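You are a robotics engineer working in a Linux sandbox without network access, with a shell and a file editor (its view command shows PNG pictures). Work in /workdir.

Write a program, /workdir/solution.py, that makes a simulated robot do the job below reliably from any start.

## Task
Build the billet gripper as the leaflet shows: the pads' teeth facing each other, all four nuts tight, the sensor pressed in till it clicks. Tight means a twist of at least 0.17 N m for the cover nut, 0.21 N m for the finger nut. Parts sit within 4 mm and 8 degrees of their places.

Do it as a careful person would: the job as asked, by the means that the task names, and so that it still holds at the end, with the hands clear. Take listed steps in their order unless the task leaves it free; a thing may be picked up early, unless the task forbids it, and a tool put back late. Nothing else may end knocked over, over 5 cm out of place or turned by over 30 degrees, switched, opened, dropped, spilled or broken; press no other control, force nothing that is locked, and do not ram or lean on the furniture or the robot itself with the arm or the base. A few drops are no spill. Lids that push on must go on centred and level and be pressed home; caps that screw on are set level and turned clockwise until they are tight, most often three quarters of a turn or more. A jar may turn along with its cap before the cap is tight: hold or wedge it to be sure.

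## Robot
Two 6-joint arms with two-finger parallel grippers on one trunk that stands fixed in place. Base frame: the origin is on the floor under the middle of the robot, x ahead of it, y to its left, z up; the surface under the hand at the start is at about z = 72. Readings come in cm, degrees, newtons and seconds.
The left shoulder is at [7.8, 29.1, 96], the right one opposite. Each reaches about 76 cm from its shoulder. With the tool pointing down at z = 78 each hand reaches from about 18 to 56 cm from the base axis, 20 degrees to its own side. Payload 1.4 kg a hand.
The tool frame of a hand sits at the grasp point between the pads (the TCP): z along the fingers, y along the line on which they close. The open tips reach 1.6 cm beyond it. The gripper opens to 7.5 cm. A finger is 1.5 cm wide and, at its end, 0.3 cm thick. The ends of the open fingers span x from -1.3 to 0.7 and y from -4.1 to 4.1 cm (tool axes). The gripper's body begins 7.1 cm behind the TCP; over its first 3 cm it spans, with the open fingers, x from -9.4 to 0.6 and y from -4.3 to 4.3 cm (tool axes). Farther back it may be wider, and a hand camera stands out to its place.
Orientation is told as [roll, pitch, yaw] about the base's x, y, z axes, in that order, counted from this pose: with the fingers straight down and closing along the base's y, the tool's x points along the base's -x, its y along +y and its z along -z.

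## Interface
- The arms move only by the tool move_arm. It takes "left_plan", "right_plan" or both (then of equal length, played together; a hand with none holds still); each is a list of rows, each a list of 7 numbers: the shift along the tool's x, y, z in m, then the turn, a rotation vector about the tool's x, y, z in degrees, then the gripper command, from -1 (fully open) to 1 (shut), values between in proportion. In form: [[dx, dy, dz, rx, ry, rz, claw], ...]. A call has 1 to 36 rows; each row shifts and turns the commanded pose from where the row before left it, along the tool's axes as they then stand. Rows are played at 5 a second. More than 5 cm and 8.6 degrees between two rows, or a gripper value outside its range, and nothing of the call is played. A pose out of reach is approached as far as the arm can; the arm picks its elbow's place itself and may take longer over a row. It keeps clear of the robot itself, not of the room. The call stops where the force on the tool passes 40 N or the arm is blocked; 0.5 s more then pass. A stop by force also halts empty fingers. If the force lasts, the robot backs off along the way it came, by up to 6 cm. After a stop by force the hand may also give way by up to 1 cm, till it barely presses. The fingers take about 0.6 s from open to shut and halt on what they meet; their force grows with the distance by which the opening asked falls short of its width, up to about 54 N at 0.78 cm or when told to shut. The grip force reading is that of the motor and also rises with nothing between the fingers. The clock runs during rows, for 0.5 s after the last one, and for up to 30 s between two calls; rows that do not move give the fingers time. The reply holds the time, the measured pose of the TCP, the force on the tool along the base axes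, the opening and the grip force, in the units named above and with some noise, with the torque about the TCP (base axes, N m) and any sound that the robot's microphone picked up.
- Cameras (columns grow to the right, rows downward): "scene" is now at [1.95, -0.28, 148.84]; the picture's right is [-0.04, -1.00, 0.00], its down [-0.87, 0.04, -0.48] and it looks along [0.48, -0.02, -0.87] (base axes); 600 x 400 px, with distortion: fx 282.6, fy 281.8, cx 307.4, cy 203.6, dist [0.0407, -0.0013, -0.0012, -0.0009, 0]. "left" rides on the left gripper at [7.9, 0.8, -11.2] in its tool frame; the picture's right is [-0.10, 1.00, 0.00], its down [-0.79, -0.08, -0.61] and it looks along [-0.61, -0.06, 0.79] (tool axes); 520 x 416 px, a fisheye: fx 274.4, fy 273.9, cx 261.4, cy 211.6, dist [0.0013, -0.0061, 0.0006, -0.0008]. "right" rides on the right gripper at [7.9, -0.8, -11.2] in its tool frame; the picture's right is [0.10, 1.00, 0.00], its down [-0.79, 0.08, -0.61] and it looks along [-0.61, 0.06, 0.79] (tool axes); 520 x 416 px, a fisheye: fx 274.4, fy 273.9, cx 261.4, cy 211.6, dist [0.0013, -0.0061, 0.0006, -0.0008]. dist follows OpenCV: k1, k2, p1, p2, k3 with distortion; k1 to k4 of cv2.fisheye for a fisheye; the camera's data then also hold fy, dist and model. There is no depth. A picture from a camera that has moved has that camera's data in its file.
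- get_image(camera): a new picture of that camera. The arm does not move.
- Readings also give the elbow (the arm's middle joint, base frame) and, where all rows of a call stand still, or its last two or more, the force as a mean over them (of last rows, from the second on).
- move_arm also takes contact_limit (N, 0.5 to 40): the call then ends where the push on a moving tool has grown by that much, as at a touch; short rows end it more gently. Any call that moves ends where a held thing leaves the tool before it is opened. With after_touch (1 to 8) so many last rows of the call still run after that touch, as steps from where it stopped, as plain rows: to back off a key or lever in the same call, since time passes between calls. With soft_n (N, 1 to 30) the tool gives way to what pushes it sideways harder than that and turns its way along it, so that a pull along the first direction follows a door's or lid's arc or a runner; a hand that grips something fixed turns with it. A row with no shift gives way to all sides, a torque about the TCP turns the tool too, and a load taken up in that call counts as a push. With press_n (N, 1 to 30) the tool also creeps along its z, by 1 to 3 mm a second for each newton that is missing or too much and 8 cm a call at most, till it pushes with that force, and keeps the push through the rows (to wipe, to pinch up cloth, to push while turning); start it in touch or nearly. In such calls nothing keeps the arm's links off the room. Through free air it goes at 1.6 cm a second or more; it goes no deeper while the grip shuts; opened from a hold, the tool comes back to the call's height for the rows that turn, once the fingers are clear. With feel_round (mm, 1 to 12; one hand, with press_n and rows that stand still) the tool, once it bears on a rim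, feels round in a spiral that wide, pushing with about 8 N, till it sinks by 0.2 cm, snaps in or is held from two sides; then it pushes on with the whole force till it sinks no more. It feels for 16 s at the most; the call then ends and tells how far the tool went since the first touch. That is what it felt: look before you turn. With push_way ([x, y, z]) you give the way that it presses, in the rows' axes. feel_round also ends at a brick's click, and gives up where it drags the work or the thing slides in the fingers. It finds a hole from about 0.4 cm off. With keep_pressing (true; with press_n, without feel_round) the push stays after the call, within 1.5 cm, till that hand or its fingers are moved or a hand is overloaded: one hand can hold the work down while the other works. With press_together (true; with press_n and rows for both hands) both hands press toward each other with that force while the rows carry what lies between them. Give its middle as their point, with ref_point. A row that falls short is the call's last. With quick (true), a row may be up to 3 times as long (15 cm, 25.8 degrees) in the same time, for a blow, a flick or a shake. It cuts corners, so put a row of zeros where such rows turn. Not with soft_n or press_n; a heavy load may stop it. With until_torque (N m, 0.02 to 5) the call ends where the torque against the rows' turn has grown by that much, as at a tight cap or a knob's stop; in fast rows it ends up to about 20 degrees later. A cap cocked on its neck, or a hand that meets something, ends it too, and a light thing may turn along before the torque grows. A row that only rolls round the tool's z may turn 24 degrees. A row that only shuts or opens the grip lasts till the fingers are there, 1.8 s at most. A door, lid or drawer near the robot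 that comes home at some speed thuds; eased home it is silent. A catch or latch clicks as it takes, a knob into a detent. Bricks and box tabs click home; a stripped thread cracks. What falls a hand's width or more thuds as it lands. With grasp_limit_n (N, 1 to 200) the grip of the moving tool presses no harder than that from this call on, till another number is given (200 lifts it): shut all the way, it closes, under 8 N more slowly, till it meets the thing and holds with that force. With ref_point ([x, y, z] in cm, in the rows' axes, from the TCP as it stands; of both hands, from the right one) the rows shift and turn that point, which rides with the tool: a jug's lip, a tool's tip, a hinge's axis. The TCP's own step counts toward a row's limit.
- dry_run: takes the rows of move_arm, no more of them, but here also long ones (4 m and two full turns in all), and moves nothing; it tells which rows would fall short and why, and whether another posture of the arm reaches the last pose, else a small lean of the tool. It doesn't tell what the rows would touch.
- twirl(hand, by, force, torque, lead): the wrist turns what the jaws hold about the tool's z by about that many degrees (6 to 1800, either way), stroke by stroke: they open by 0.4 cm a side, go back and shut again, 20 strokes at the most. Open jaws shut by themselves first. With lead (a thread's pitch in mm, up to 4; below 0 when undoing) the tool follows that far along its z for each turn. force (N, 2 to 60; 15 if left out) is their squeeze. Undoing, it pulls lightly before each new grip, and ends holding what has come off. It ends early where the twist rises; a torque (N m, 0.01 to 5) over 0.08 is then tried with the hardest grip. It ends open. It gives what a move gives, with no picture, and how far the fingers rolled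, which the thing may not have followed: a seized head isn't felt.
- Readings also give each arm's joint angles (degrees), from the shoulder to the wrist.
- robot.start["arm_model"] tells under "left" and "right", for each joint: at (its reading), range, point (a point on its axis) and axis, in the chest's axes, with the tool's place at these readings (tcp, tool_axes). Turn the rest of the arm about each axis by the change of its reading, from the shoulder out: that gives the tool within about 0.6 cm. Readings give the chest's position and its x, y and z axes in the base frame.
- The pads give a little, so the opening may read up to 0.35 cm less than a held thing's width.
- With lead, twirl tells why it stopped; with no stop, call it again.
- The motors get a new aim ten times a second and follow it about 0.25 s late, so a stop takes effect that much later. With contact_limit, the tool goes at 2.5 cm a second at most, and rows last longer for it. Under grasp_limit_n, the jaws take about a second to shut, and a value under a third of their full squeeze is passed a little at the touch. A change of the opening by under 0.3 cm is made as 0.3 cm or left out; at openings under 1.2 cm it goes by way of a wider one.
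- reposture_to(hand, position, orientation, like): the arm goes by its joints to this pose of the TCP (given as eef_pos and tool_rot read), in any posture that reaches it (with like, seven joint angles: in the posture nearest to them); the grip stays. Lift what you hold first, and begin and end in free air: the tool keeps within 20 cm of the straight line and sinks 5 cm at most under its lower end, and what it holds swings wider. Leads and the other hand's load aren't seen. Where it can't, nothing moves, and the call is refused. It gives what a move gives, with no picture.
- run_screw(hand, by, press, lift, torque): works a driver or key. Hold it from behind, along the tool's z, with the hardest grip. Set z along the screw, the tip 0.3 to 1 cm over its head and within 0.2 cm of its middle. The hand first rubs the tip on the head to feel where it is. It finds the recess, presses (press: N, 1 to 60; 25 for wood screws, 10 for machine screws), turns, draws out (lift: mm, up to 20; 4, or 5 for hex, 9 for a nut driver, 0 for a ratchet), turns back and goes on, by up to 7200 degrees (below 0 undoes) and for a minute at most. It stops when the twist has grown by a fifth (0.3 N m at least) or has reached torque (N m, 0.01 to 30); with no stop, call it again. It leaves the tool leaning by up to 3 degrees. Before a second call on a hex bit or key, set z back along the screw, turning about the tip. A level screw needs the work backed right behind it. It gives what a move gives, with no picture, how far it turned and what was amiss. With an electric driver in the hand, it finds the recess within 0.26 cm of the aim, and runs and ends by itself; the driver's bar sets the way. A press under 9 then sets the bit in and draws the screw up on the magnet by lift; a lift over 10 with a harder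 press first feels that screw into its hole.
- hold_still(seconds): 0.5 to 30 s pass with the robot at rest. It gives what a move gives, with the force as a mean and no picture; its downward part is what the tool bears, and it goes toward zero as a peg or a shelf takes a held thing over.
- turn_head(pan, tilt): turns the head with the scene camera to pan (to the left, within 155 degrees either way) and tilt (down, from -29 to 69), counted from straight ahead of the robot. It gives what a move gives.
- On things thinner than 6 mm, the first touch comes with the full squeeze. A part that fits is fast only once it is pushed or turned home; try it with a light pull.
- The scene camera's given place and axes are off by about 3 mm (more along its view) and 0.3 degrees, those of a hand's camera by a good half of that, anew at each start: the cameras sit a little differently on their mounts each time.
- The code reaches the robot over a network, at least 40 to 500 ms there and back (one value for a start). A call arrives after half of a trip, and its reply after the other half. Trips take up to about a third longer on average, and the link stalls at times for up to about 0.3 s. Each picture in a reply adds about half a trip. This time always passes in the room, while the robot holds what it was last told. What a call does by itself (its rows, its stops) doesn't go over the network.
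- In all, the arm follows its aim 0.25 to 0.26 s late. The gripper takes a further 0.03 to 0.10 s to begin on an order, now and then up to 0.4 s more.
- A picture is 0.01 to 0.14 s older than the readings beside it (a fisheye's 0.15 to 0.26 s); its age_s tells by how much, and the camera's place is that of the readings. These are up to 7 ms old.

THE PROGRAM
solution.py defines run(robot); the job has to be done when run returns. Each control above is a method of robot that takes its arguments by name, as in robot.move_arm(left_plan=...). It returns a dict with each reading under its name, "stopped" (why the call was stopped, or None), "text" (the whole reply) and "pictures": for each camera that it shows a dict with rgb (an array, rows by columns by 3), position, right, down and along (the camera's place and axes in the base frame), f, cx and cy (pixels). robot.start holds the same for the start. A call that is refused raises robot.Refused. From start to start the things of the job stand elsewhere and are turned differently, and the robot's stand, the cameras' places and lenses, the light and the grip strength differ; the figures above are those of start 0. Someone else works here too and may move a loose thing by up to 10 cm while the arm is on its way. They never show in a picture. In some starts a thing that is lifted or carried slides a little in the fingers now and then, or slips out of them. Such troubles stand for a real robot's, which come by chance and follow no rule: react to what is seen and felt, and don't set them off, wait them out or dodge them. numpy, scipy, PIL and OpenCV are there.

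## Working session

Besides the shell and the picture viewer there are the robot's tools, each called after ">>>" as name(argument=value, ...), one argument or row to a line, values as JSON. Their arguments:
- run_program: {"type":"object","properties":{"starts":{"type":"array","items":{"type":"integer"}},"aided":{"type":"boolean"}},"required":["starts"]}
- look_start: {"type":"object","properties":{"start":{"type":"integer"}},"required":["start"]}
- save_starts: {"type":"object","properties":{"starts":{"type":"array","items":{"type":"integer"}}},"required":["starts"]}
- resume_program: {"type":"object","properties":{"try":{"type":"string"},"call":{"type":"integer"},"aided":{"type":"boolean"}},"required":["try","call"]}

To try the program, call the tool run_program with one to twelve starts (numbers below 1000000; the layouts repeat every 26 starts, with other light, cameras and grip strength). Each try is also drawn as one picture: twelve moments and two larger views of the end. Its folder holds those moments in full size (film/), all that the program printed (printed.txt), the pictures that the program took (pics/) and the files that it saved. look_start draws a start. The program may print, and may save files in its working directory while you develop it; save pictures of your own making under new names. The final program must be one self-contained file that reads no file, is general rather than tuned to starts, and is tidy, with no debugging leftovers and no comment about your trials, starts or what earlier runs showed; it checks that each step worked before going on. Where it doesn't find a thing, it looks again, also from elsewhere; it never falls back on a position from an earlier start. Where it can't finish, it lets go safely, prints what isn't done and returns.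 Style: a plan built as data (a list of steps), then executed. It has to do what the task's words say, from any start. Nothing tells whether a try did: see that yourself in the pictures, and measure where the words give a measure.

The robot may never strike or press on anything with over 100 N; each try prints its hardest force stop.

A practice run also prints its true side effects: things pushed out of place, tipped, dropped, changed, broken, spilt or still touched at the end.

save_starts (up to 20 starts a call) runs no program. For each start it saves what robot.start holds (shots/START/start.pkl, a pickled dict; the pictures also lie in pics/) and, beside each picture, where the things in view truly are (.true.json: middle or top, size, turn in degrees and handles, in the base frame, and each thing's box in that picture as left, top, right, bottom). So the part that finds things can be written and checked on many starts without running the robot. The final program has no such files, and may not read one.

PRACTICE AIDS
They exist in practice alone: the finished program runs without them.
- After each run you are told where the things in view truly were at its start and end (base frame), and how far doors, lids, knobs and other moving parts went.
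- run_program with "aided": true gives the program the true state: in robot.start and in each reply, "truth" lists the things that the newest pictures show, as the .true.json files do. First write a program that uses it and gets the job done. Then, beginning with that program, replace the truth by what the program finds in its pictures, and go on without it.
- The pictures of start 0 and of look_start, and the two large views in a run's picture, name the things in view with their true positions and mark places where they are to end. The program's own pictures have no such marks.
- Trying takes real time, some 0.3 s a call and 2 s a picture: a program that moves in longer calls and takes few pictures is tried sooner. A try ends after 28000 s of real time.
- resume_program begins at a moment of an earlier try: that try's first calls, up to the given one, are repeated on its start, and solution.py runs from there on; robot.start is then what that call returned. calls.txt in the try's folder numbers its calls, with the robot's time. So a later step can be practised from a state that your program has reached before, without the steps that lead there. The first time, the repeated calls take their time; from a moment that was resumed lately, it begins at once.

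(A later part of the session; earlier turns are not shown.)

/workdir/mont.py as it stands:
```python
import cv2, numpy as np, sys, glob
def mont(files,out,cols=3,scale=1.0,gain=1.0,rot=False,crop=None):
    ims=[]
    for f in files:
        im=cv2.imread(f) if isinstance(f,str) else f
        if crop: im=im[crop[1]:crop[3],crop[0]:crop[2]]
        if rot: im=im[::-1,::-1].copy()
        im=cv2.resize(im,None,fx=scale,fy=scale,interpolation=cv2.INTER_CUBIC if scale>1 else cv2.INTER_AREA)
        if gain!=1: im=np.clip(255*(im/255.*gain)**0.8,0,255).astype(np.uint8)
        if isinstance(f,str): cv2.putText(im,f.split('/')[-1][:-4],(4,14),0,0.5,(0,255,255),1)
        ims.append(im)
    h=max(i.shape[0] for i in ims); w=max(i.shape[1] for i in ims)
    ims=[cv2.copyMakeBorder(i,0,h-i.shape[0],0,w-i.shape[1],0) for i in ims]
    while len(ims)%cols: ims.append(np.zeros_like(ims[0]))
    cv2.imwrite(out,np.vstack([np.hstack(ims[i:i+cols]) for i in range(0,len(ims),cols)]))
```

```bash
cd /workdir; cat src/7_*.py
```

```text
# ---------------------------------------------------------------- handling the parts

SPOTS = np.mgrid[-0.7:0.71:0.035, -0.7:0.71:0.035].reshape(2, -1).T
SUPPORT_PLAY = spread(0.15, 0.06, 0, 0, 0, 0.7)


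def place_in_housing(step):
    """Where the leaflet shows a step's part."""
    supports = [other for other in STEPS if other.name == step.support]
    return place_in_housing(supports[0]) @ step.seat if supports else step.seat


class Aim:
    """A held part and the seat that it is meant for."""

    def __init__(self, arm, support, seat, planned):
        self.arm, self.thing, self.support, self.viewers, self.marks = arm, arm.load, support, [arm], []
        self.rim, self.drift, self.chances = -np.inf, np.zeros(3), None
        self.relative = min((seat @ turn('z', spin) for spin in self.thing.kind.spins),
                            key=lambda relative: gap(support.pose @ relative, planned)[1])

    def seat(self):
        return self.support.pose @ self.relative

    def tool(self, height, x=0.0, y=0.0):
        """The tool pose that holds the part so far over and beside its seat."""
        return shift(x, y, height) @ self.seat() @ inverse(self.thing.pose)

    def nose(self):
        return apply(self.thing.pose, self.thing.kind.nose)

    def off(self):
        """How far the part's nose is from its seat, and the part's turn from there in degrees."""
        return -self.arm.miss(self.tool(0), self.nose()) / [1, 1, 1, RAD, RAD, RAD]

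    def arc(self, level):
        """If the shoulder alone lowers the part to a level: its turn, the part's x, y and heading there,
        and how these follow the wrist's three joints."""
        J = jacobian(self.arm.side, self.arm.true_joints(), self.nose())
        J[3:] /= RAD
        off, slope = self.off(), J[:, 1] / J[2, 1]
        return ((level - off[2]) / J[2, 1], (off + slope * (level - off[2]))[[0, 1, 5]],
                (J - np.outer(slope, J[2]))[[0, 1, 5], 3:])

    def steer(self, level, spot):
        """Turns the wrist until the shoulder's arc would take the part to this spot of the level."""
        arm = self.arm
        within = np.array([0.05, 0.05, 99 if self.thing.kind.spins == ROUND else 5 / self.thing.kind.size.max()])
        for k in range(5):
            _, landing, J = self.arc(level)
            miss, J = (np.r_[spot, 0] - self.drift - landing) / within, J / within[:, None]
            if np.linalg.norm(miss) < 1 + 0.2 * k:
                return
            used = [0, 1, 2] if abs(miss[2]) > 0.7 else [0, 1]
            change = np.zeros(6)
            change[3:][used] = np.linalg.lstsq(J[:, used], miss, rcond=None)[0]
            change[3:] *= np.linalg.norm(J * change[3:], axis=0) > 0.6
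            arm.nudge(change)

    def swing(self, level, pace=0.4):
        """Takes the part to a level with the shoulder, the wrist resting in the middle of its friction."""
        arm, change = self.arm, np.zeros(6)
        change[1] = self.arc(level)[0]
        taut = np.where([0, 1, 0, 1, 1, 1], arm.q + arm.trail(arm.q, np.sign(change)), arm.command)
        rows = 1 + int(abs(change[1]) / pace)
        arm.play(*(taut + change * k / rows for k in range(rows + 1)))

    def poise(self, level):
        """Holds the part square, a little over a level, with the joints relaxed, and weighs where its seat may be."""
        self.arm.settle(self.tool(level + 0.6), self.nose(), (0.25, 0.3, 0.8), tries=2)
        self.arm.play(self.arm.q + self.arm.trail(self.arm.q, 0))
        knowledge, nose = self.arm.knowledge, pose(apply(self.seat(), self.thing.kind.nose))
        J = (adjoint(inverse(nose)) @ (knowledge.frame(self.thing)[1] - knowledge.frame(self.support)[1]))[:2]
        doubt = J @ knowledge.doubt @ J.T + 0.08 ** 2 * np.eye(2)
        trace('poise', np.sqrt(np.diag(doubt)))
        self.rim, self.chances = -np.inf, (1 + (SPOTS @ np.linalg.inv(doubt) * SPOTS).sum(1) / 5) ** -3

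    def tap(self, level, spot=None):
        """Lifts the part clear of all that it has touched, lowers it on a spot or the likeliest one, and tells where it stops."""
        clear = max(level, self.rim)
        for _ in range(3):
            if self.off()[2] < clear + 0.25:
                self.swing(clear + 0.6, 1)
        spot = SPOTS[self.chances.argmax()] if spot is None else spot
        self.steer(level, spot)
        meant = self.arc(level)[1]
        self.swing(level - 0.8)
        stop = self.off()[:3]
        trace('tap', spot, meant, self.arc(level)[1], self.off())
        self.drift += 0.4 * (np.clip(self.arc(level)[1] - meant, -0.5, 0.5) - self.drift)
        self.chances *= 1 - 0.9 * np.exp(-((SPOTS - stop[:2]) ** 2).sum(1) / 0.12 ** 2)
        self.rim = max(self.rim, stop[2])
        return stop


class Fitter(Bench):
    """Fetches the parts and fits them."""

    def __init__(self, robot):
        super().__init__(robot)
        self.built = {}

    def seat(self, step):
        return self.built[step.support].pose @ step.seat

    # -------- choosing

    def free_spots(self, thing, rests, berth=0.0, count=10):
        """For each rest: poses on the bare table, clear of everything else, in which a thing could be set down."""
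        kind = thing.kind
        taken = np.zeros(EXTENT, np.uint8)
        for other in self.standing():
            if other is not thing:
                fill(taken, cells(apply(other.pose, other.kind.shape.corners())), 1)
        fill(taken, cells(apply(self.housing.pose, square(-9.5 - berth, 5.5 + berth, -12 - berth, 12 + berth, 0))), 1)
        width = cv2.distanceTransform((self.top & (taken == 0)).astype(np.uint8), cv2.DIST_L2, 5) * CELL
        points, clear = places()[::4, ::4].reshape(-1, 3), width[::4, ::4].ravel()
        size = np.ptp(apply(rests[-1], kind.shape.corners()), axis=0)[:2]
        reach = np.array([np.linalg.norm((points - shoulder(arm.side))[:, :2], axis=1) for arm in self.arms])
        merit = np.minimum(clear - np.hypot(*size) / 2, 4) - 0.15 * np.abs(reach.min(0) - 38) \
            - 0.3 * np.maximum(reach.max(0) - 54, 0) * (reach.max(0) < 66)
        merit[(clear < size.min() / 2 + 2) | (points[:, 0] < 22)] = -np.inf
        spots = []
        while len(spots) < count / len(rests) ** 0.5 and np.isfinite(merit.max()):
            spots.append(points[merit.argmax()])
            merit[np.linalg.norm(points - spots[-1], axis=1) < 8] = -np.inf

        def fits(T):
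            return width[tuple(np.clip(cells(apply(T, kind.shape.points[::4])), 0, EXTENT - 1).astype(int).T)].min() > 1.3

        sites = [[shift(*spot[:2], self.table()) @ turn('z', heading) @ rest
                  for spot in spots for heading in range(0, kind.period(rest), 10 if size.max() > 15 else 20) or [0]] for rest in rests]
        return list(filter(None, (list(filter(fits, poses)) for poses in sites)))

    def plan(self, thing, step, favourite=None):
        obstacles = self.obstacles(thing)
        carry = plan_carry(thing, self.seat(step), step.rise, [], self.arms, obstacles, favourite)
        if carry is None or carry.cost > 7:
            carry = plan_carry(thing, self.seat(step), step.rise,
                               self.free_spots(thing, thing.kind.way_up(thing.pose)), self.arms, obstacles, favourite)
        return carry

    def choose(self, step):
        self.search(step.kind, 1)
        carries = [(thing, self.plan(thing, step)) for thing in self.spares(step.kind)]
        carries = [(thing, carry) for thing, carry in carries if carry]
        if not carries:
            for thing in self.spares(step.kind):
                self.inspect_any(thing.centre())
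            self.search(step.kind, self.needed(step.kind))
            self.make_room(step.kind)
            raise Trouble('no %s is within reach' % step.kind.name)
        return min(carries, key=lambda pair: pair[1].cost)

    def search(self, kind, count):
        """Looks for missing things with the head, then with the hands: first where the head's view is blocked."""
        if len(self.spares(kind)) >= count:
            return
        hidden = self.allowed & ~self.survey()
        points = places()[::32, ::32][self.allowed[::32, ::32]]
        dark = cv2.GaussianBlur(hidden.astype(np.float32), (0, 0), 20)[::32, ::32][self.allowed[::32, ::32]]
        merit = np.minimum(dark, 0.15) - np.linalg.norm(points - self.housing.centre(), axis=1) / 200
        if kind in self.last_seen:
            merit += 0.5 * ramp(np.linalg.norm((points - self.last_seen[kind])[:, :2], axis=1), 25, 0)
        while len(self.spares(kind)) < count and np.isfinite(merit.max()):
            point = points[merit.argmax()]
            merit[np.linalg.norm(points - point, axis=1) < (13 if self.inspect_any(point) else 1)] = -np.inf
        if not self.spares(kind):
            raise Trouble('no %s is to be seen' % kind.name)

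    def inspect_any(self, point):
        """Looks at a place with the nearer hand that can; tells whether one could."""
        for arm in sorted(self.arms, key=lambda arm: np.linalg.norm(shoulder(arm.side) - point)):
            try:
                return self.inspect(arm, point, arm.tool())
            except Trouble:
                continue
        return None

    # -------- picking up and setting down

    def inspect(self, arm, point, then):
        """Looks closely, and from well above, at what lies round a point."""
        tools, costs = (np.concatenate(parts) for parts in zip(*(self.viewpoints(arm, point, d) for d in (21, 26, 32, 39))))
        if not len(tools):
            raise Trouble('the %s hand cannot get a view' % arm.name)
        rays = (tools @ arm.mount)[:, :3, 3] - point
        distance = np.linalg.norm(rays, axis=1)
        detour = np.abs(arm.joints_at(tools) - arm.joints_at(then)).max(1)
        sight = self.obstacles(*self.loose()).above(point + rays[:, None] * np.linspace(0.08, 0.6, 20)[:, None], 0.8).min(1)
        arm.claw = -1.0
        self.travel(arm, tools[np.argmin(0.5 * costs + detour / 30 + distance / 8 + 8 * ramp(rays[:, 2] / distance, 0.8, 0.2)
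                                         + 5 * ramp(sight, 1, -2))])
        picture, _ = self.look(arm)
        self.take_stock(picture, point, 17)
        return picture

    def reach(self, arm, goal, within):
        """Goes down to a pose from just above it; after a miss once more, allowing for the miss."""
        allowance = np.array([0, 0, 0.15])
        for _ in range(2):
            arm.glide(pose(allowance) @ goal)
            first = arm.miss(goal, (0, 0, TIP))[:3]
            if np.linalg.norm(first) > 1:
                break
            arm.settle(goal, within=within, tries=3)
            if np.abs(arm.miss(goal, (0, 0, TIP))[:3]).max() < within[1] + 0.22:
                return
            trace('reach again', first, arm.miss(goal, (0, 0, TIP))[:3])
            allowance += 0.7 * first
            arm.glide(self.over(arm, goal, 1.8), wait=1)
        arm.resync()
        arm.bar(goal)
        raise Trouble('the %s hand does not get down to its place' % arm.name)

    def gone(self, arm, thing):
        """Looks at a thing; tells whether its place is in view and it is not there."""
        picture, (seen,) = self.look(arm, thing)
        points = apply(inverse(self.camera(picture)) @ thing.pose, thing.kind.shape.points)
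        return not seen and picture.shows(points, thing).mean() > 0.5

    def pick(self, thing, carry):
        """Takes hold of a thing and lifts it; tells whether it was still where it had been seen."""
        arm, grasp = carry.arm, carry.grasp
        relative = inverse(thing.pose) @ carry.source.tool
        arm.open_to(max(carry.source.opening, 4.5) if self.obstacles().clearance(
            (shift(z=2.5) @ carry.source.tool)[None], 4.5) > 0.5 else carry.source.opening)
        self.travel(arm, self.over(arm, carry.source.tool, 2.5))
        if self.gone(arm, thing) or gap(thing.pose @ relative, carry.source.tool)[0] > 1:
            return False
        arm.open_to(carry.source.opening)
        arm.settle(self.over(arm, thing.pose @ relative, 2.2), within=(0.12, 0.4, 2.0))
        if self.gone(arm, thing):
            return False
        meant = thing.pose @ relative
        self.reach(arm, meant, (0.08, 0.1, 1.5))
        trace('pick miss', arm.miss(meant, (0, 0, TIP)) * [1, 1, 1, 57, 57, 57])
        arm.set_jaws(0)
        trace('closed', arm.opening, grasp.grip.width)
        if not -0.45 < arm.opening - grasp.grip.width < 0.25:
            thing.missed.append(grasp.grip)
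            arm.set_jaws(carry.source.opening)
            self.withdraw(arm)
            return False
        swung = 1 + abs(grasp.grip.skew) / 4
        self.knowledge.hold(thing, arm, meant, grasp.held, spread(0.07 * swung, 0.02, 0.07 * swung, 0.5, 0.7 * swung, 0.5))
        arm.load, arm.width = thing, arm.opening
        self.withdraw(arm, 2.5)
        self.check_load(arm)
        return True

    def withdraw(self, arm, height=3.0):
        why = arm.glide(self.over(arm, arm.tool(), height), wait=2)
        if why:
            raise Trouble('the %s hand was stopped: %s' % (arm.name, why))

    def check_load(self, arm, *others, viewer=None):
        """Measures the held thing, allowing for more slip if it is not where it was; tells whether it was seen."""
        thing = arm.load
        if arm.opening < arm.width - 0.3:
            raise Trouble('the %s has slipped out of the hand' % thing.kind.name)
        picture, _ = self.look(viewer or arm, *others)
        for slip in (0, 0.1, 0.4):
            self.knowledge.loosen(thing, spread(slip, 0, slip, 0, 25 * slip, 0))
            seen = self.measure(picture, thing)
            if seen is not False:
                return bool(seen)
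        return False

    def let_go(self, arm, opening):
        arm.load = None
        arm.resync()
        arm.set_jaws(opening)

    def set_down(self, arm, target):
        thing = arm.load
        self.travel(arm, shift(z=3) @ target.thing @ inverse(thing.pose))
        self.check_load(arm)
        goal = target.thing @ inverse(thing.pose)
        arm.glide(shift(z=0.5) @ goal)
        arm.glide(shift(z=-0.15) @ goal, pace=0.1)
        where = thing.world()
        self.let_go(arm, target.opening)
        self.put(thing, where, 0.2)
        self.withdraw(arm)

    def take(self, thing, carry, plan):
        """Looks closely at a thing, plans again with what that shows, and picks it up; gives the carry if it worked."""
        self.last_seen[thing.kind] = thing.centre()
        picture = self.inspect(carry.arm, thing.centre(), carry.source.tool)
        carry = thing in self.loose() and self.measure(picture, thing) and plan(carry.arm)
        trace('carry', thing.kind.name, *((carry.arm.name, carry.cost, 'final' if carry.final else 'relay', carry.grasp.grip, tilt_of(carry.source.tool), tilt_of(carry.target.tool)) if carry else ['none']))
        return carry if carry and self.pick(thing, carry) else None

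    def fetch(self, step):
        """Gets a part into a hand that can take it to its seat."""
        for _ in range(12):
            thing, carry = self.choose(step)
            carry = self.take(thing, carry, lambda arm: self.plan(thing, step, arm))
            if carry and carry.final:
                return carry
            if carry:
                self.set_down(carry.arm, carry.target)
        raise Trouble('the %s could not be picked up' % step.kind.name)

    def hemmed_in(self, kind, earlier):
        """The spare parts near the housing that would be hard to reach once these steps are done."""
        coming = [Thing(step.kind, self.housing.pose @ place_in_housing(step), None) for step in earlier]
        later = Obstacles([self.housing] + coming, self.wall, self.table())
        return [thing for thing in self.spares(kind)
                if np.linalg.norm(thing.centre() - self.housing.centre()) < 22 + kind.size.max() / 2
                and min(site_costs(kind, [thing.pose], arm, grasps(kind), later, 2.5)[0].min() for arm in self.arms) > 3]

    def move_aside(self, thing):
        """Sets a part down well away from the housing and from the others; tells whether that could be planned."""
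        step = next(step for step in STEPS[::-1] if step.kind is thing.kind)

        def plan(favourite=None):
            return plan_carry(thing, self.housing.pose @ place_in_housing(step), step.rise,
                              self.free_spots(thing, thing.kind.way_up(thing.pose), 6), self.arms,
                              self.obstacles(thing), favourite, aside=True)

        planned = plan()
        if planned and (carry := self.take(thing, planned, plan)):
            self.set_down(carry.arm, carry.target)
        return bool(planned)

    def make_room(self, kind):
        """Moves aside a part that lies next to a spare one of this kind."""
        for thing in self.spares(kind):
            others = [other for part in PARTS for other in self.spares(part) if other is not thing]
            distances = [np.linalg.norm(apply(other.pose, other.kind.shape.points) - thing.centre(), axis=1).min() for other in others]
            for k in np.argsort(distances):
                if distances[k] < 9 + kind.size.max() / 2 and self.move_aside(others[k]):
                    return

    def clear_for(self, steps):
        """Finds all the parts, and moves aside those that the growing assembly would put out of reach."""
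        for k, step in enumerate(steps):
            if step.kind in (later.kind for later in steps[k + 1:]):
                continue
            self.search(step.kind, step.kind.count)
            for _ in range(4 if k else 0):
                for thing in self.hemmed_in(step.kind, steps[:k])[-1:]:
                    if not self.move_aside(thing):
                        self.inspect_any(thing.centre())

    def put_back(self, arm):
        """Sets whatever a hand holds down on a free spot."""
        thing, held, options = arm.load, inverse(arm.load.pose), []
        grasp = Grasp(held, held, arm.width, Grip(None, 0, arm.width))
        for spots in self.free_spots(thing, thing.kind.rests, count=25):
            raised = [shift(z=0.4) @ spot for spot in spots]
            costs, spins, openings = site_costs(thing.kind, raised, arm, [grasp], self.obstacles(), 3.0)
            options += [(cost + 2 * thing.kind.attitude(spot) + np.linalg.norm(spot[:3, 3] - thing.centre()) / 30,
                         Stop(spot @ spin, None, opening))
                        for cost, spot, spin, opening in zip(costs[:, 0], spots, spins[:, 0], openings[:, 0]) if np.isfinite(cost)]
        if not options:
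            raise Trouble('there is no place for the %s' % thing.kind.name)
        self.set_down(arm, min(options, key=lambda option: option[0])[1])

    def recover(self):
        """After a mishap: takes the hands clear, empties them and looks at everything anew."""
        for arm in self.arms:
            arm.resync()
            if arm.load and arm.opening < arm.width - 0.3:
                self.last_seen[arm.load.kind] = arm.tool()[:3, 3]
                self.knowledge.things.remove(arm.load)
                arm.load = None
            if not arm.load and arm.claw > 0.9:
                arm.set_jaws(arm.opening + 1.0)
            if self.obstacles().clearance(arm.tool()[None], arm.opening, 1.2)[0] < 4:
                self.withdraw(arm, 4)
        if all(arm.out() for arm in self.arms):
            self.park(*self.arms)
        for arm in self.arms:
            if arm.load:
                self.put_back(arm)
        self.survey()

    # -------- fitting

    def call_witness(self, arm, point):
        """Brings the other hand's camera to see the held part from another side; lists that arm if it can."""
        other, thing = self.other(arm), arm.load
        tools, costs = (np.concatenate(parts) for parts in zip(*(self.viewpoints(other, point, d) for d in (20, 24, 29, 35, 42))))
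        rays = point - (tools @ other.mount)[:, :3, 3]
        distance = np.linalg.norm(rays, axis=1)
        own = (point - (arm.tool() @ arm.mount)[:3, 3])[:2]
        across = np.abs(rays[:, 0] * own[1] - rays[:, 1] * own[0]) / np.linalg.norm(own) / distance
        merit = 6 * np.minimum(across, 0.75) - distance / 6 - 0.4 * costs
        hand, points = gripper_shape(arm.opening), apply(thing.pose, thing.kind.shape.points[::3])
        options = []
        for k in np.argsort(-merit)[:250]:
            if len(options) < 25 and self.apart(other, other.joints_at(tools[k])) > APART + 1:
                eye = apply(inverse(arm.tool()), (tools[k] @ other.mount)[:3, 3])
                options.append((merit[k] - 4 * hand.hides(points, eye, 0.1).mean(), k))
        for _, k in sorted(options, reverse=True)[:8]:
            if self.route(other, tools[k])[1] > APART:
                self.travel(other, tools[k], beside=True)
                return [other]
        return []

    def watch(self, aim_at):
        """Measures the held part and its support with both hands' cameras; tells whether one of them saw the part."""
        seen = [self.check_load(aim_at.arm, *aim_at.marks, viewer=viewer) for viewer in aim_at.viewers]
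        trace('watch', seen, aim_at.off())
        return any(seen)

    def line_up(self, step, arm, planned):
        """Holds the part over its seat and measures both, from two sides where the other hand can help."""
        thing, support = arm.load, self.built[step.support]
        aim_at = Aim(arm, support, step.seat, planned)
        if support is not self.housing:
            riders = [self.built[step.clamps]] if step.clamps else []
            self.knowledge.loosen(support, SUPPORT_PLAY, *riders)
            aim_at.marks = [support, *riders]
        self.travel(arm, aim_at.tool(step.rise + 1.4))
        trace('hover', aim_at.off())
        self.watch(aim_at)
        aim_at.viewers += self.call_witness(arm, apply(thing.world(), thing.kind.nose))
        self.watch(aim_at)
        spare = [aim_at.tool(height, x, y) for height in (step.rise + 1, -1) for x, y, _ in circle(0, 0, 1.5, 0, 4)]
        spare = [q for q in arm.joints_at(np.array(spare)) if np.isfinite(q).all()]
        if aim_at.viewers[1:] and not arm.gets_past(spare):
            trace('witness goes')
            self.park(aim_at.viewers.pop())
        arm.glide(aim_at.tool(step.rise + 0.7), wait=2)
        if not self.watch(aim_at):
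            raise Trouble('the %s is not seen in the hand' % thing.kind.name)
        return aim_at

    def insert(self, step, aim_at, short):
        """Taps the part on the rim till it sinks, and works it down to this height over its seat; tells whether it got there."""
        arm, level = aim_at.arm, step.rise
        for taps in (14, 8, 8):
            aim_at.poise(level)
            if not any(aim_at.tap(level)[2] < level - 0.3 for _ in range(taps)):
                break
            while aim_at.off()[2] > short + 0.15:
                before = aim_at.off()[2]
                arm.glide(aim_at.tool(max(before - 1.5, short - 0.4)), pace=0.12)
                trace('down', aim_at.off())
                if aim_at.off()[2] > before - 1:
                    break
            for force in ((0, 0, -4), (-1.5, 0, -5), (1.5, 0, -5)):
                if aim_at.off()[2] > short + 0.25:
                    arm.push(self.housing.pose[:3, :3] @ force, aim_at.nose())
                    trace('pushed', aim_at.off())
            if abs(aim_at.off()[2] - short) > 0.25:
                self.knowledge.loosen(arm.load, spread(0.2, 0, 0.2, 0, 2, 0))
                self.watch(aim_at)
            level = aim_at.off()[2]
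            if level < short + 0.25:
                if np.linalg.norm(aim_at.off()[:2]) > 0.2:
                    arm.play(arm.q + arm.trail(arm.q, 0))
                    arm.settle(aim_at.tool(level), aim_at.nose(), (0.12, 0.3, 2), tries=3)
                    trace('centred', aim_at.off())
                return True
        return False

    def settle_in(self, thing, height=0.0, lean=0.2, play=1.0):
        """Notes that a fitted part is so far over its seat, and how far it may lean and have turned."""
        self.knowledge.lay(thing, shift(z=height) @ self.seat(thing.step),
                           spread(0.06, 0.06, 0.06 + lean / 30, lean, lean, play), self.built[thing.step.support])

    def leave(self, step, carry, height=0.0):
        arm, thing = carry.arm, carry.arm.load
        self.let_go(arm, carry.target.opening)
        thing.fitted, thing.step, self.built[step.name] = True, step, thing
        self.settle_in(thing, height, thing.kind.lean)
        self.withdraw(arm, step.rise + 0.3)
        if not self.confirm(arm, thing):
            self.last_seen[thing.kind] = thing.centre()
            self.knowledge.things.remove(self.built.pop(step.name))
            raise Trouble('the %s is not in its place' % step.name)

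    def reclaim(self, step, height):
        """Whether the step's part is on its seat: fitted before, or lost over it and seen to have landed there."""
        point = apply(self.seat(step), step.kind.nose)
        if step.name not in self.built and np.linalg.norm(self.last_seen.get(step.kind, np.inf) - point) < 6:
            picture = self.inspect_any(point)
            thing = self.knowledge.add(step.kind, self.seat(step))
            thing.fitted, thing.step = True, step
            self.settle_in(thing, height, max(thing.kind.lean, 1))
            if picture and self.confirm(picture.arm, thing):
                self.built[step.name] = thing
            else:
                self.knowledge.things.remove(thing)
        return step.name in self.built

    def confirm(self, arm, thing):
        """Whether a fitted part is seen where it should be, from here or from two other sides."""
        point, eyes = apply(thing.pose, thing.kind.nose), []
        while not self.look(arm, thing)[1][0]:
            if len(eyes) == 2:
                return False
            eyes.append((arm.tool() @ arm.mount)[:3, 3])
            tools, costs = (np.concatenate(parts) for parts in zip(*(self.viewpoints(arm, point, d) for d in (19, 23, 28))))
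            places = (tools @ arm.mount)[:, :3, 3]
            novelty = np.minimum(np.linalg.norm(places[:, None] - eyes, axis=2).min(1), 12)
            arm.claw = -1.0
            self.travel(arm, tools[np.argmax(novelty - costs - np.linalg.norm(places - point, axis=1) / 2 + places[:, 2] / 4)])
        return True
```

```bash
cd /workdir; cat src/8_*.py src/9_*.py; cat dev.py; cat devsol.py
```

```text
# ---------------------------------------------------------------- nuts

TURNS = 6.2
PITCH = {COVER_NUT: 0.1, FINGER_NUT: 0.125}


class Stroke:
    """A hand's hold on a nut, and the headings through which it can turn it clockwise."""

    def __init__(self, arm, held, headings, costs, seat):
        self.arm, self.held, self.headings, self.costs, self.seat = arm, held, headings, costs, seat

    def tool(self, heading, height):
        return pose(self.seat()[:3, 3] + height * UP) @ turn('z', heading) @ self.held

    def sweep(self, start, end, height, lag=(0, 0, 0)):
        way = np.linspace(start, end, 2 + int(abs(end - start) / 7.6))[1:]
        why = self.arm.follow(*(self.arm.reading_for(pose(lag) @ self.tool(heading, height)) for heading in way))
        if why:
            raise Trouble('the %s hand was stopped: %s' % (self.arm.name, why))


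def plan_stroke(holds, span, seat, rise, obstacles):
    """Of these arms and tool poses in the nut's frame, the one that turns the nut far with little strain."""
    headings, best = np.arange(180, -181, -5), (-np.inf, None)
    for arm, held in holds:
        tools = np.array([pose(seat()[:3, 3]) @ turn('z', heading) @ held for heading in headings])
        costs = posture_cost(arm, tools, rise, 3.0)
        free = costs < 6
        free[free] = obstacles.clearance(tools[free], span + 0.9) > 0.02
        for limit in (1.5, 2, 2.5, 3, 4, 6):
            for first, last in np.flatnonzero(np.diff(np.r_[0, free & (costs < limit), 0])).reshape(-1, 2):
                merit = min(5 * (last - first - 1), 170) - 20 * limit
                if merit > best[0] and last - first > 5:
                    best = merit, Stroke(arm, held, headings[first:last], costs[first:last], seat)
    if best[1] is None:
        raise Trouble('there is no room to turn the nut')
    return best[1]


class Builder(Fitter):
    """Does the steps of the plan."""

    def get_ready(self):
        self.survey()
        self.built['housing'] = self.housing
        for arm in self.arms:
            self.calibrate(arm)
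            self.park(arm)
        trace('done', self, 0)

    def finish(self):
        """Leaves the hands empty and clear of the work."""
        try:
            if any(arm.load or arm.claw > 0.9 for arm in self.arms):
                self.recover()
            self.park(*self.arms)
        except (Trouble, ValueError, self.robot.Refused) as trouble:
            print('The hands could not be put away: %s.' % trouble)

    def place(self, step, short=0.0):
        """Lowers a part onto its seat, or till it is this far short of it."""
        if self.reclaim(step, short):
            return
        carry = self.fetch(step)
        for _ in range(3):
            if self.insert(step, self.line_up(step, carry.arm, carry.target.thing), short + carry.grasp.grip.short):
                return self.leave(step, carry, short)
        raise Trouble('the %s does not go in' % step.name)

    def come_down(self, arm, thing, goal, opening):
        """Brings the open jaws down round a fitted part; `goal` gives the tool's pose from what is known by then."""
        arm.open_to(opening)
        self.travel(arm, shift(z=2.3) @ goal())
        self.look(arm, thing)
        arm.settle(shift(z=2) @ goal(), within=(0.15, 0.4, 2))
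        self.reach(arm, goal(), (0.15, 0.25, 2))

    def grip_fitted(self, thing, holds, width):
        """Grips a fitted part in the easiest and most upright of these ways; gives the arm."""
        obstacles, options, tools = self.obstacles(thing), [], thing.pose @ holds
        for arm in self.arms:
            costs = posture_cost(arm, tools, 2.5, 3.0) + np.abs(tilt_of(tools) - 10) / 8
            costs[obstacles.clearance(tools, width + 1.2) < 0.05] = np.inf
            options.append((costs.min(), arm.side, arm, holds[costs.argmin()]))
        cost, _, arm, held = min(options)
        trace('grip fitted', cost, arm.name, tilt_of(held))
        if not np.isfinite(cost):
            raise Trouble('the %s is out of reach' % thing.step.name)
        self.come_down(arm, thing, lambda: thing.pose @ held, width + 1.2)
        self.squeeze(arm, thing, width)
        return arm

    @staticmethod
    def squeeze(arm, thing, width, force=200):
        arm.set_jaws(0, grasp_limit_n=force)
        if not -0.45 < arm.opening - width < 0.25:
            raise Trouble('the jaws miss the %s' % thing.step.name)

    def fit_pad(self, step):
        """Puts a pad on its finger, and by the pad turns the finger back as far as its nut has dragged it round."""
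        self.place(step)
        pad, finger = self.built[step.name], self.built[step.support]
        holds = np.array([aim((0, 0, 1.1), heading, tilt) @ shift(z=-TIP) for heading in (90, -90) for tilt in range(-10, 56, 5)])
        for k in range(4):
            off = (inverse(self.housing.pose) @ pad.pose - place_in_housing(step))[1, 3]
            trace('pad off', off)
            if abs(off) < 0.2 + 0.04 * k:
                return
            arm = self.grip_fitted(pad, holds, 3.0)
            start, way = apply(arm.tool(), (0, 0, TIP)), -np.sign(off) * self.housing.pose[:3, 1]
            for force in np.arange(2, 14, 0.6):
                arm.push(force * way - 1.5 * UP)
                trace('straighten', force, apply(arm.tool(), (0, 0, TIP)) - start, arm.reply[arm.name + '_force'])
                if (apply(arm.tool(), (0, 0, TIP)) - start) @ way > abs(off) + 0.1 * (k + 1):
                    break
            arm.play(arm.q, pace=0.4)
            self.let_go(arm, 4.2)
            for thing, play in ((self.built[finger.step.support], 1.0), (finger, 2.0), (pad, 0.7)):
                self.settle_in(thing, 0, 0.4, play)
            self.withdraw(arm)
            if not self.confirm(arm, pad):
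                raise Trouble('the %s is not seen in its place' % step.name)
        raise Trouble('the %s stays off to one side' % step.name)

    def screw(self, step):
        """Puts a nut on its stud and tightens it."""
        if not self.reclaim(step, TURNS * PITCH[step.kind]):
            self.start_thread(step)
        self.tighten(step)

    @staticmethod
    def find_stud(aim_at, level):
        """Feels the stud's top with the nut held off centre, then taps about until the nut sinks lower than that."""
        aim_at.poise(level)
        felt = [aim_at.tap(level, (0, 0.4))]
        level = felt[0][2]
        for _ in range(24):
            felt.sort(key=lambda stop: stop[2])
            felt.append(aim_at.tap(level, felt.pop(0)[:2] if felt[0][2] < aim_at.rim - 0.24 else None))
            if felt[-1][2] < aim_at.rim - 0.24:
                return True
        return False

    def start_thread(self, step):
        carry = self.fetch(step)
        arm, nut, thread = carry.arm, carry.arm.load, TURNS * PITCH[step.kind]
        stroke = plan_stroke([(arm, inverse(nut.pose))], arm.width, lambda: shift(z=thread) @ self.seat(step), step.rise,
                             self.obstacles())
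        easiest = stroke.headings[np.argmin(stroke.costs - stroke.headings / 100)]
        trace('stroke', tilt_of(stroke.held), stroke.headings[[0, -1]], easiest)
        for _ in range(3):
            aim_at = self.line_up(step, arm, stroke.tool(easiest, 0) @ nut.pose)
            if self.find_stud(aim_at, step.rise):
                self.park(self.other(arm))
                stroke.held = inverse(nut.pose)
                stroke.sweep(easiest, stroke.headings[0], -0.4)
                stroke.sweep(*stroke.headings[[0, -1]], -0.6)
                low = aim_at.off()[2]
                trace('turned', aim_at.off())
                aim_at.swing(low + 1.5)
                trace('pulled', aim_at.off())
                if aim_at.off()[2] < low + 0.7:
                    return self.leave(step, carry, thread - 0.05)
            self.knowledge.loosen(nut, spread(0.3, 0, 0.3, 0, 2, 0))
        raise Trouble('the %s does not take the thread' % step.name)

    def tighten(self, step):
        nut, width, pitch = self.built[step.name], step.kind.grips[0].width, PITCH[step.kind]
        height = (inverse(self.seat(step)) @ nut.pose)[2, 3]
        self.settle_in(self.built[step.clamps], 0, 2)
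        holds = [(arm, shift(z=0.1) @ grasp.held) for arm in self.arms for grasp in grasps(step.kind) if -11 < tilt_of(grasp.held) < 56]
        stroke = plan_stroke(holds, width, lambda: self.seat(step), 2.5, self.obstacles(nut))
        arm, first, last = stroke.arm, stroke.headings[0], stroke.headings[-1]
        trace('stroke', arm.name, tilt_of(stroke.held), first, last, height)
        self.come_down(arm, nut, lambda: stroke.tool(first, height), width + 1.1)
        careful, firm, lag = 0, 0, np.zeros(3)
        for _ in range(int(10 * 360 / (first - last))):
            heading, force, tight = first, None, False
            while heading > last and not tight:
                if force != (200 if careful else 35):
                    force = 200 if careful else 35
                    self.squeeze(arm, nut, width, force)
                angle = min(heading - last, 4 if careful else max(15, 360 * (height / pitch - 0.7)))
                stroke.sweep(heading, heading - angle, height)
                heading, height = heading - angle, max(height - pitch * angle / 360, 0)
                trace('stroke', heading, height * 10, arm.opening, arm.twist(), arm.reply[arm.name + '_torque'], arm.miss(stroke.tool(heading, height), (0, 0, TIP))[:3])
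                firm += careful and arm.twist() > step.torque + 0.1
                tight = careful and arm.twist() > step.torque + (0.2 if firm < 12 else 0.1)
                careful = 6 if arm.twist() > 0.2 else max(careful - 1, 0)
                self.settle_in(nut, 0 if tight else height)
            self.let_go(arm, width + 1.1)
            if tight:
                self.settle_in(self.built[step.clamps], 0, 0.4, 2)
                self.withdraw(arm)
                if self.confirm(arm, nut):
                    return
                raise Trouble('the %s is stiff before it is down' % step.name)
            stroke.sweep(last, first, height, lag)
            lag += 0.7 * np.clip(arm.miss(stroke.tool(first, height), (0, 0, TIP))[:3], -0.4, 0.4)
            trace('start', arm.miss(stroke.tool(first, height), (0, 0, TIP))[:3])
            arm.settle(stroke.tool(first, height), within=(0.35, 0.4, 3), tries=3)
        raise Trouble('the %s does not get tight' % step.name)

    def press(self, step):
        """Stands the sensor in its bracket, then takes it from above and presses it in till it clicks."""
        self.place(step, 0.2)
        sensor, width = self.built[step.name], step.kind.grips[0].width
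        holds = [aim((0, 0, 4.1), heading, tilt) @ shift(z=-TIP) for heading in range(-180, 180, 10) for tilt in range(-10, 51, 5)]
        arm, clicked = self.grip_fitted(sensor, np.array(holds), width), False
        for force in range(4, 35, 3):
            arm.push(-force * UP)
            trace('push', force, arm.reply[arm.name + '_force'], arm.opening)
            if clicked:
                break
            clicked = 'snap' in arm.reply['text'] or 'click' in arm.reply['text']
        arm.play(arm.q, pace=0.4)
        self.let_go(arm, width + 1.2)
        self.settle_in(sensor, 0 if clicked else 0.2)
        self.withdraw(arm, 2.5)
        if not (clicked and self.confirm(arm, sensor)):
            raise Trouble('the sensor has not clicked in')

# ---------------------------------------------------------------- the plan

def at(x, y, z, heading=0):
    return shift(x, y, z) @ turn('z', heading)


# The seat is counted in the support's frame; `rise` is how far over it the part first meets the work.
Step = namedtuple('Step', 'name action kind support seat rise clamps torque', defaults=(None, 0))
STEPS = [
    Step('piston', Builder.place, PISTON, 'housing', at(0, 0, 2.7), 3.76),
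    Step('left slider', Builder.place, SLIDER, 'housing', at(0, 3.98, 4.5, 90), 1.96),
    Step('right slider', Builder.place, SLIDER, 'housing', at(0, -3.98, 4.5, 90), 1.96),
    Step('cover', Builder.place, COVER, 'housing', at(0, 0, 6.49, 90), 3.1),
    Step('left cover nut', Builder.screw, COVER_NUT, 'housing', at(0, 8.62, 7.5), 1.05, 'cover', 0.17),
    Step('right cover nut', Builder.screw, COVER_NUT, 'housing', at(0, -8.62, 7.5), 1.05, 'cover', 0.17),
    Step('left finger', Builder.place, FINGER, 'left slider', at(0, 3.96, 3.05, 180), 2.55),
    Step('right finger', Builder.place, FINGER, 'right slider', at(0, 3.96, 3.05, 180), 2.55),
    Step('left finger nut', Builder.screw, FINGER_NUT, 'left slider', at(0, 0, 4.55), 1.1, 'left finger', 0.21),
    Step('right finger nut', Builder.screw, FINGER_NUT, 'right slider', at(0, 0, 4.55), 1.1, 'right finger', 0.21),
    Step('left pad', Builder.fit_pad, PAD, 'left finger', at(0.41, -3.695, 0.55, 0), 1.15),
    Step('right pad', Builder.fit_pad, PAD, 'right finger', at(-0.41, -3.695, 0.55, 180), 1.15),
    Step('sensor', Builder.press, SENSOR, 'housing', at(-4.09, -8.22, 4.15), 1.69),
]


def persist(builder, action, tries=6):
    """Does something, and after each mishap tidies up and does it again."""
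    for k in range(tries):
        try:
            if k:
                builder.recover()
            return action()
        except (Trouble, ValueError, builder.robot.Refused) as trouble:
            print('Trouble: %s.' % trouble)
            trace('trouble', builder)
    raise Trouble('gave up after %d tries' % tries)


def run(robot):
    builder, todo = Builder(robot), list(STEPS)
    try:
        persist(builder, builder.get_ready)
        persist(builder, lambda: builder.clear_for(STEPS))
        while todo:
            persist(builder, lambda: todo[0].action(builder, todo[0]))
            print('Done: %s.' % todo.pop(0).name)
            trace('done', builder, len(STEPS) - len(todo))
    except Trouble as trouble:
        print('Not done: %s (%s).' % (', '.join(step.name for step in todo), trouble))
    builder.finish()
"""development helpers: tracing, drawing, state saving"""
import sys,pickle,time,os,traceback
import main
from main import *
np.set_printoptions(precision=2,suppress=True,linewidth=220)
class Spy:
    def __init__(s,robot): s._r=robot; s.calls=0; s.start=robot.start; s.Refused=robot.Refused; s.truth=None; s.npic=0; s.time=0
    def __getattr__(s,n):
        if n.startswith('_'): raise AttributeError(n)
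        f=getattr(s._r,n)
        def g(**k):
            r=f(**k); s.calls+=1; s.npic+=n=='get_image'; s.time=r.get('time',s.time)
            if r.get("truth"): s.truth=r["truth"]
            extra=[l for l in r['text'].split('\n') if not l.startswith(('left','right','chest','head','time','stops so'))]
            if extra and n!='get_image': print('   #%d %s: %s'%(s.calls,n,extra))
            return r
        return g
TRUE={'piston':'piston','slider':'slider','cover':'plate','cover nut':'cover nut','finger':'gripper finger','finger nut':'finger nut','pad':'pad','sensor':'sensor'}
ROUTE=[]; QUIET=set(); SPY=[None]; SAVE=[True]
def overlay(picture,items,size=420,gain=1.4):
    a=np.clip(255*(picture.rgb[:,:,::-1]/255.*gain)**0.8,0,255).astype(np.uint8)
    U=np.vstack([picture.outline(sh,T,o)[1] for sh,T,o in items]+[np.zeros((0,2))]); h,w=a.shape[:2]
    c=(max(0,int(U[:,0].min())-14),max(0,int(U[:,1].min())-14),min(w,int(U[:,0].max())+14),min(h,int(U[:,1].max())+14)) if len(U) else (0,0,w,h)
    k=size/max(c[2]-c[0],c[3]-c[1]); a=cv2.resize(a[c[1]:c[3],c[0]:c[2]],None,fx=k,fy=k,interpolation=cv2.INTER_CUBIC)
    for u in (U-c[:2]+.5)*k-.5: cv2.circle(a,(int(u[0]*16),int(u[1]*16)),13,(0,0,255),-1,cv2.LINE_AA,4)
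    return a[::-1,::-1].copy() if picture.fisheye else a
def trace(what,*a):
    c=SPY[0].calls if SPY[0] else 0
    if what=='measure':
        picture,thing,fit,blur,surprise=a
        if SPY[0] and picture.arm:
            with open('meas.pkl','ab') as f: pickle.dump(dict(c=c,arm=picture.arm.name,q=picture.arm.q,cmd=picture.arm.command,mount=picture.arm.mount,kind=thing.kind.name,held=thing.holder and thing.holder.name,T=fit.pose,told=fit.told,quality=fit.quality,npic=SPY[0].npic),f)
        if thing.kind.name not in QUIET or surprise>3.5 or fit.quality<.55: print('  #%d %s sees %s%s q%.2f n%d blur %.1f surprise %.1f'%(c,picture.arm.name[0] if picture.arm else 'head',thing.kind.name,'(held)' if thing.holder else '',fit.quality,fit.amount,blur,surprise))
        if SAVE[0]:
            os.makedirs('m',exist_ok=True); im=overlay(picture,[(thing.kind.shape,fit.pose,thing)]); cv2.putText(im,'%d q%.2f'%(c,fit.quality),(3,14),0,.5,(0,255,255),1); cv2.imwrite('m/%04d_%s.jpg'%(c,thing.kind.name.replace(' ','')),im)
    elif what=='route': ROUTE.append(a[0]); del ROUTE[:-18]
    elif what=='trouble': save(a[0],'t%d'%c); traceback.print_exc(limit=-4,file=sys.stdout) if 'free way' in str(sys.exc_info()[1]) else 0
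    elif what=='done':
        save(a[0],str(a[1]))
        if a[1]==0: stock(a[0])
        else: tru(a[0],TRUE[STEPS[a[1]-1].kind.name])
    else: print('#%d'%c,what,*[np.round(x,2) if isinstance(x,(float,np.floating)) else x for x in a])
main.trace=trace
def spy(robot): SPY[0]=Spy(robot); return SPY[0]
KINDS={k.name:k for k in PARTS+(HOUSING,BLOCK)}
class P(pickle.Pickler):
    def persistent_id(s,o):
        if isinstance(o,Kind): return o.name
        if isinstance(o,Spy): return 'robot'
        if isinstance(o,Step): return '#'+o.name
class U(pickle.Unpickler):
    def persistent_load(s,i): return SPY[0] if i=='robot' else next(s for s in STEPS if s.name==i[1:]) if i[0]=='#' else KINDS[i]
def save(b,tag):
    with open('state_%s.pkl'%tag,'wb') as f: P(f).dump((b,SPY[0].calls))
    print('== saved',tag,'at call',SPY[0].calls,'time',SPY[0].time,'real %.0f'%(time.time()-T0))
def load(run,tag):
    b,c=U(open('/workdir/runs/%s/state_%s.pkl'%(run,tag),'rb')).load()
    if SPY[0]: SPY[0].calls=c
    K=b.knowledge
    if len(K.errors)<K.SIZE:
        ix=np.r_[0:30,36:66,72:K.SIZE]; e=np.zeros(K.SIZE); e[ix]=K.errors; D=np.zeros((K.SIZE,K.SIZE)); D[np.ix_(ix,ix)]=K.doubt; K.errors,K.doubt=e,D
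        b.arms[0].slot=slice(0,36); b.arms[1].slot=slice(36,72)
        for t in K.things: t.slot=slice(t.slot.start+12,t.slot.stop+12)
    b.knowledge.arms=b.arms; b.__class__=Builder
    for a in b.arms: a.barred=getattr(a,'barred',[]); a.backlash=getattr(a,'backlash',np.zeros(6)); a.rest=aim((22,54*a.side,99),55*a.side,0)
    if not hasattr(b,'paper'): b.paper=np.zeros(EXTENT,bool)
    b.last_seen=getattr(b,'last_seen',{})
    for t in b.knowledge.things: t.missed=getattr(t,'missed',[])
    for s in STEPS:
        if s.name in b.built: b.built[s.name].step=s
    return b
def fresh(robot):
    b=Builder(robot); b.survey(); b.built['housing']=b.housing; stock(b)
    for a in b.arms: b.calibrate(a); b.park(a)
    print(b.housing.pose[:3,3],heading(b.housing.pose),[b.knowledge.errors[a.slot][[0,1,2,3,4,5,24,25,26]] for a in b.arms])
    return b
def tru(b,name):
    for t in SPY[0].truth or []:
        if name in t['name']: print('   TRUE',t['name'],t['centre'],t['yaw'],t['tilt'])
def heading(T,k=0): return np.arctan2(T[1,k],T[0,k])/RAD
def stock(b):
    print('stock:','; '.join('%s %.2f %s %.0f'%(t.kind.name,t.score,t.centre().round(1),heading(t.world(),2*(t.kind is SENSOR))) for t in b.knowledge.things))
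T0=time.time()

def meas(run):
    out=[]
    with open('/workdir/runs/%s/meas.pkl'%run,'rb') as f:
        while True:
            try: out.append(pickle.load(f))
            except EOFError: return out

_play=Arm.play; LOUD=[False]
def play(self,*c,**k):
    c0,q0=self.command.copy(),self.q.copy(); r=_play(self,*c,**k)
    with open('play.pkl','ab') as f: pickle.dump(dict(c=SPY[0].calls,arm=self.name,c0=c0,q0=q0,c1=self.command.copy(),q1=self.q.copy(),n=len(c),k=k,load=self.load and self.load.kind.name,force=self.reply[self.name+'_force'],torque=self.reply[self.name+'_torque'],opening=self.opening),f)
    if LOUD[0]: print('   #%d dc'%SPY[0].calls,self.command-c0,'dq',self.q-q0,'lag',self.command-self.q)
    return r
Arm.play=play
def plays(run):
    out=[]
    with open('/workdir/runs/%s/play.pkl'%run,'rb') as f:
        while True:
            try: out.append(pickle.load(f))
            except EOFError: return out
_follow=Arm.follow
def follow(self,*r,**k):
    a=r[-2] if len(r)>1 else self.q; res=_follow(self,*r,**k)
    if r:
      with open('follow.pkl','ab') as f: pickle.dump(dict(c=SPY[0].calls,arm=self.name,a=a,b=r[-1],q=self.q,cmd=self.command,k=k,load=self.load and self.load.kind.name,com=None if self.load is None else apply(self.load.pose,self.load.kind.middle),by=sys._getframe(1).f_code.co_name+'/'+sys._getframe(2).f_code.co_name),f)
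    return res
Arm.follow=follow
def logs(run,name):
    out=[]
    try:
      with open('/workdir/runs/%s/%s.pkl'%(run,name),'rb') as f:
        while True: out.append(pickle.load(f))
    except (EOFError,FileNotFoundError): return out
def snap(b,a,name,point=None,r=70,k=4):
    p=b.picture(a); im=np.clip(255*(p.rgb[:,:,::-1]/255.*1.4)**0.75,0,255).astype(np.uint8)
    if point is not None:
        u=p.project(apply(inverse(b.camera(p)),point)); im=cv2.resize(cv2.getRectSubPix(im,(2*r,2*r),(float(u[0]),float(u[1]))),None,fx=k,fy=k,interpolation=cv2.INTER_CUBIC)
    cv2.imwrite('s_%s.png'%name,im[::-1,::-1] if a else im)

def go(robot,run=None,k=0,upto=13):
    robot=spy(robot); QUIET.update(KINDS)
    if run is None: return main.run(robot)
    b=load(run,str(k))
    if k==0: persist(b,lambda:b.clear_for(STEPS))
    for i in range(k,upto):
        persist(b,lambda:STEPS[i].action(b,STEPS[i])); trace('done',b,i+1)
    if upto==13: b.finish()
    return b

NM={'wedge piston':PISTON,'cover plate':COVER,'jaw slider':SLIDER,'gripper finger':FINGER,'toothed pad':PAD,'cover nut':COVER_NUT,'finger nut':FINGER_NUT,'jaw sensor':SENSOR}
def verdict():
    r=SPY[0]; r.get_image(camera='scene'); T=r.truth or []
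    c=[t for t in T if t['name']=='cover plate']
    if not c: return 'no cover seen'
    h=min((shift(*c[0]['centre'][:2],72)@turn('z',a) for a in (0,-45,45)),key=lambda h:abs((heading(h)+90-c[0]['yaw']+90)%180-90)); out=[]
    for s in STEPS:
        p=apply(h@place_in_housing(s),s.kind.middle); o=[np.array(t['centre'])-p for t in T if NM.get(t['name']) is s.kind]
        d=min(o,key=np.linalg.norm) if o else None
        if d is None or np.linalg.norm(d)>.22: out.append('%s %s'%(s.name,'unseen' if d is None else d.round(1)))
    return '; '.join(out)
def full(robot,*a,**k):
    import resource
    keep=sys.stdout; sys.stdout=open('log.txt','w',buffering=1)
    try: go(robot,*a,**k); v=verdict()
    except Exception: traceback.print_exc(file=sys.stdout); v='CRASH '+traceback.format_exc()[-300:]
    sys.stdout.close(); sys.stdout=keep
    L=[l.strip()[:110] for l in open('log.txt') if l.startswith(('Trouble','Not done','The hands'))]
    print('\n'.join(L[:8])); print('OFF:',v,'| cpu %.0f real %.0f MB %.0f'%(time.process_time(),time.time()-T0,resource.getrusage(0).ru_maxrss/1e3))
import sys; sys.path.insert(0,"/workdir")
from dev import *
def run(robot): full(robot)
```

View /workdir/runs/058_start33/film.png

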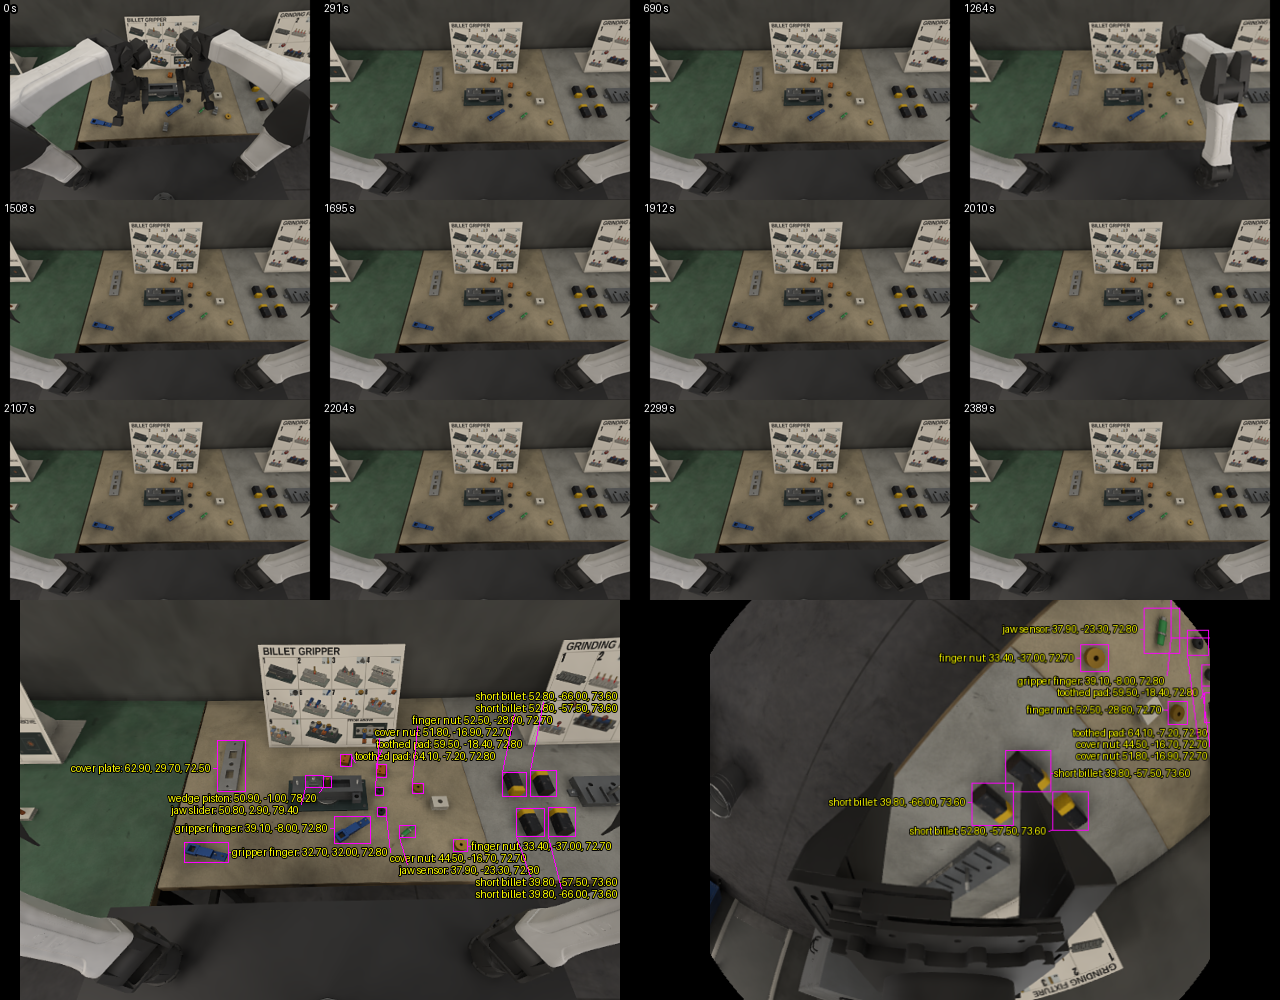

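```bash
cd /workdir; cat pic.py; grep -n "left the tool\|thud" runs/058_start33/calls.txt | cut -c1-300; wc -l runs/058_start33/calls.txt; tail -5 runs/058_start33/calls.txt | cut -c1-250; ls runs/058_start33/pics | wc -l
```

```text
import sys,glob
from mont import *
def pics(run,calls):
    L=[l.split() for l in open('runs/%s/calls.txt'%run)]; F=sorted(glob.glob('runs/%s/pics/*.png'%run),key=lambda f:int(f.split('/')[-1].split('_')[0]))[3:]
    n=[int(l[0]) for l in L if len(l)>3 and l[3]=='get_image']
    return [F[n.index(c)] for c in calls]
if __name__=='__main__':
    print(pics(sys.argv[1],map(int,sys.argv[2:])))
688 runs/058_start33/calls.txt
684 2365.8 s get_image
685 2381.0 s move_arm
686 2381.4 s get_image
687 2387.8 s move_arm
688 2388.6 s reposture_to
452
```

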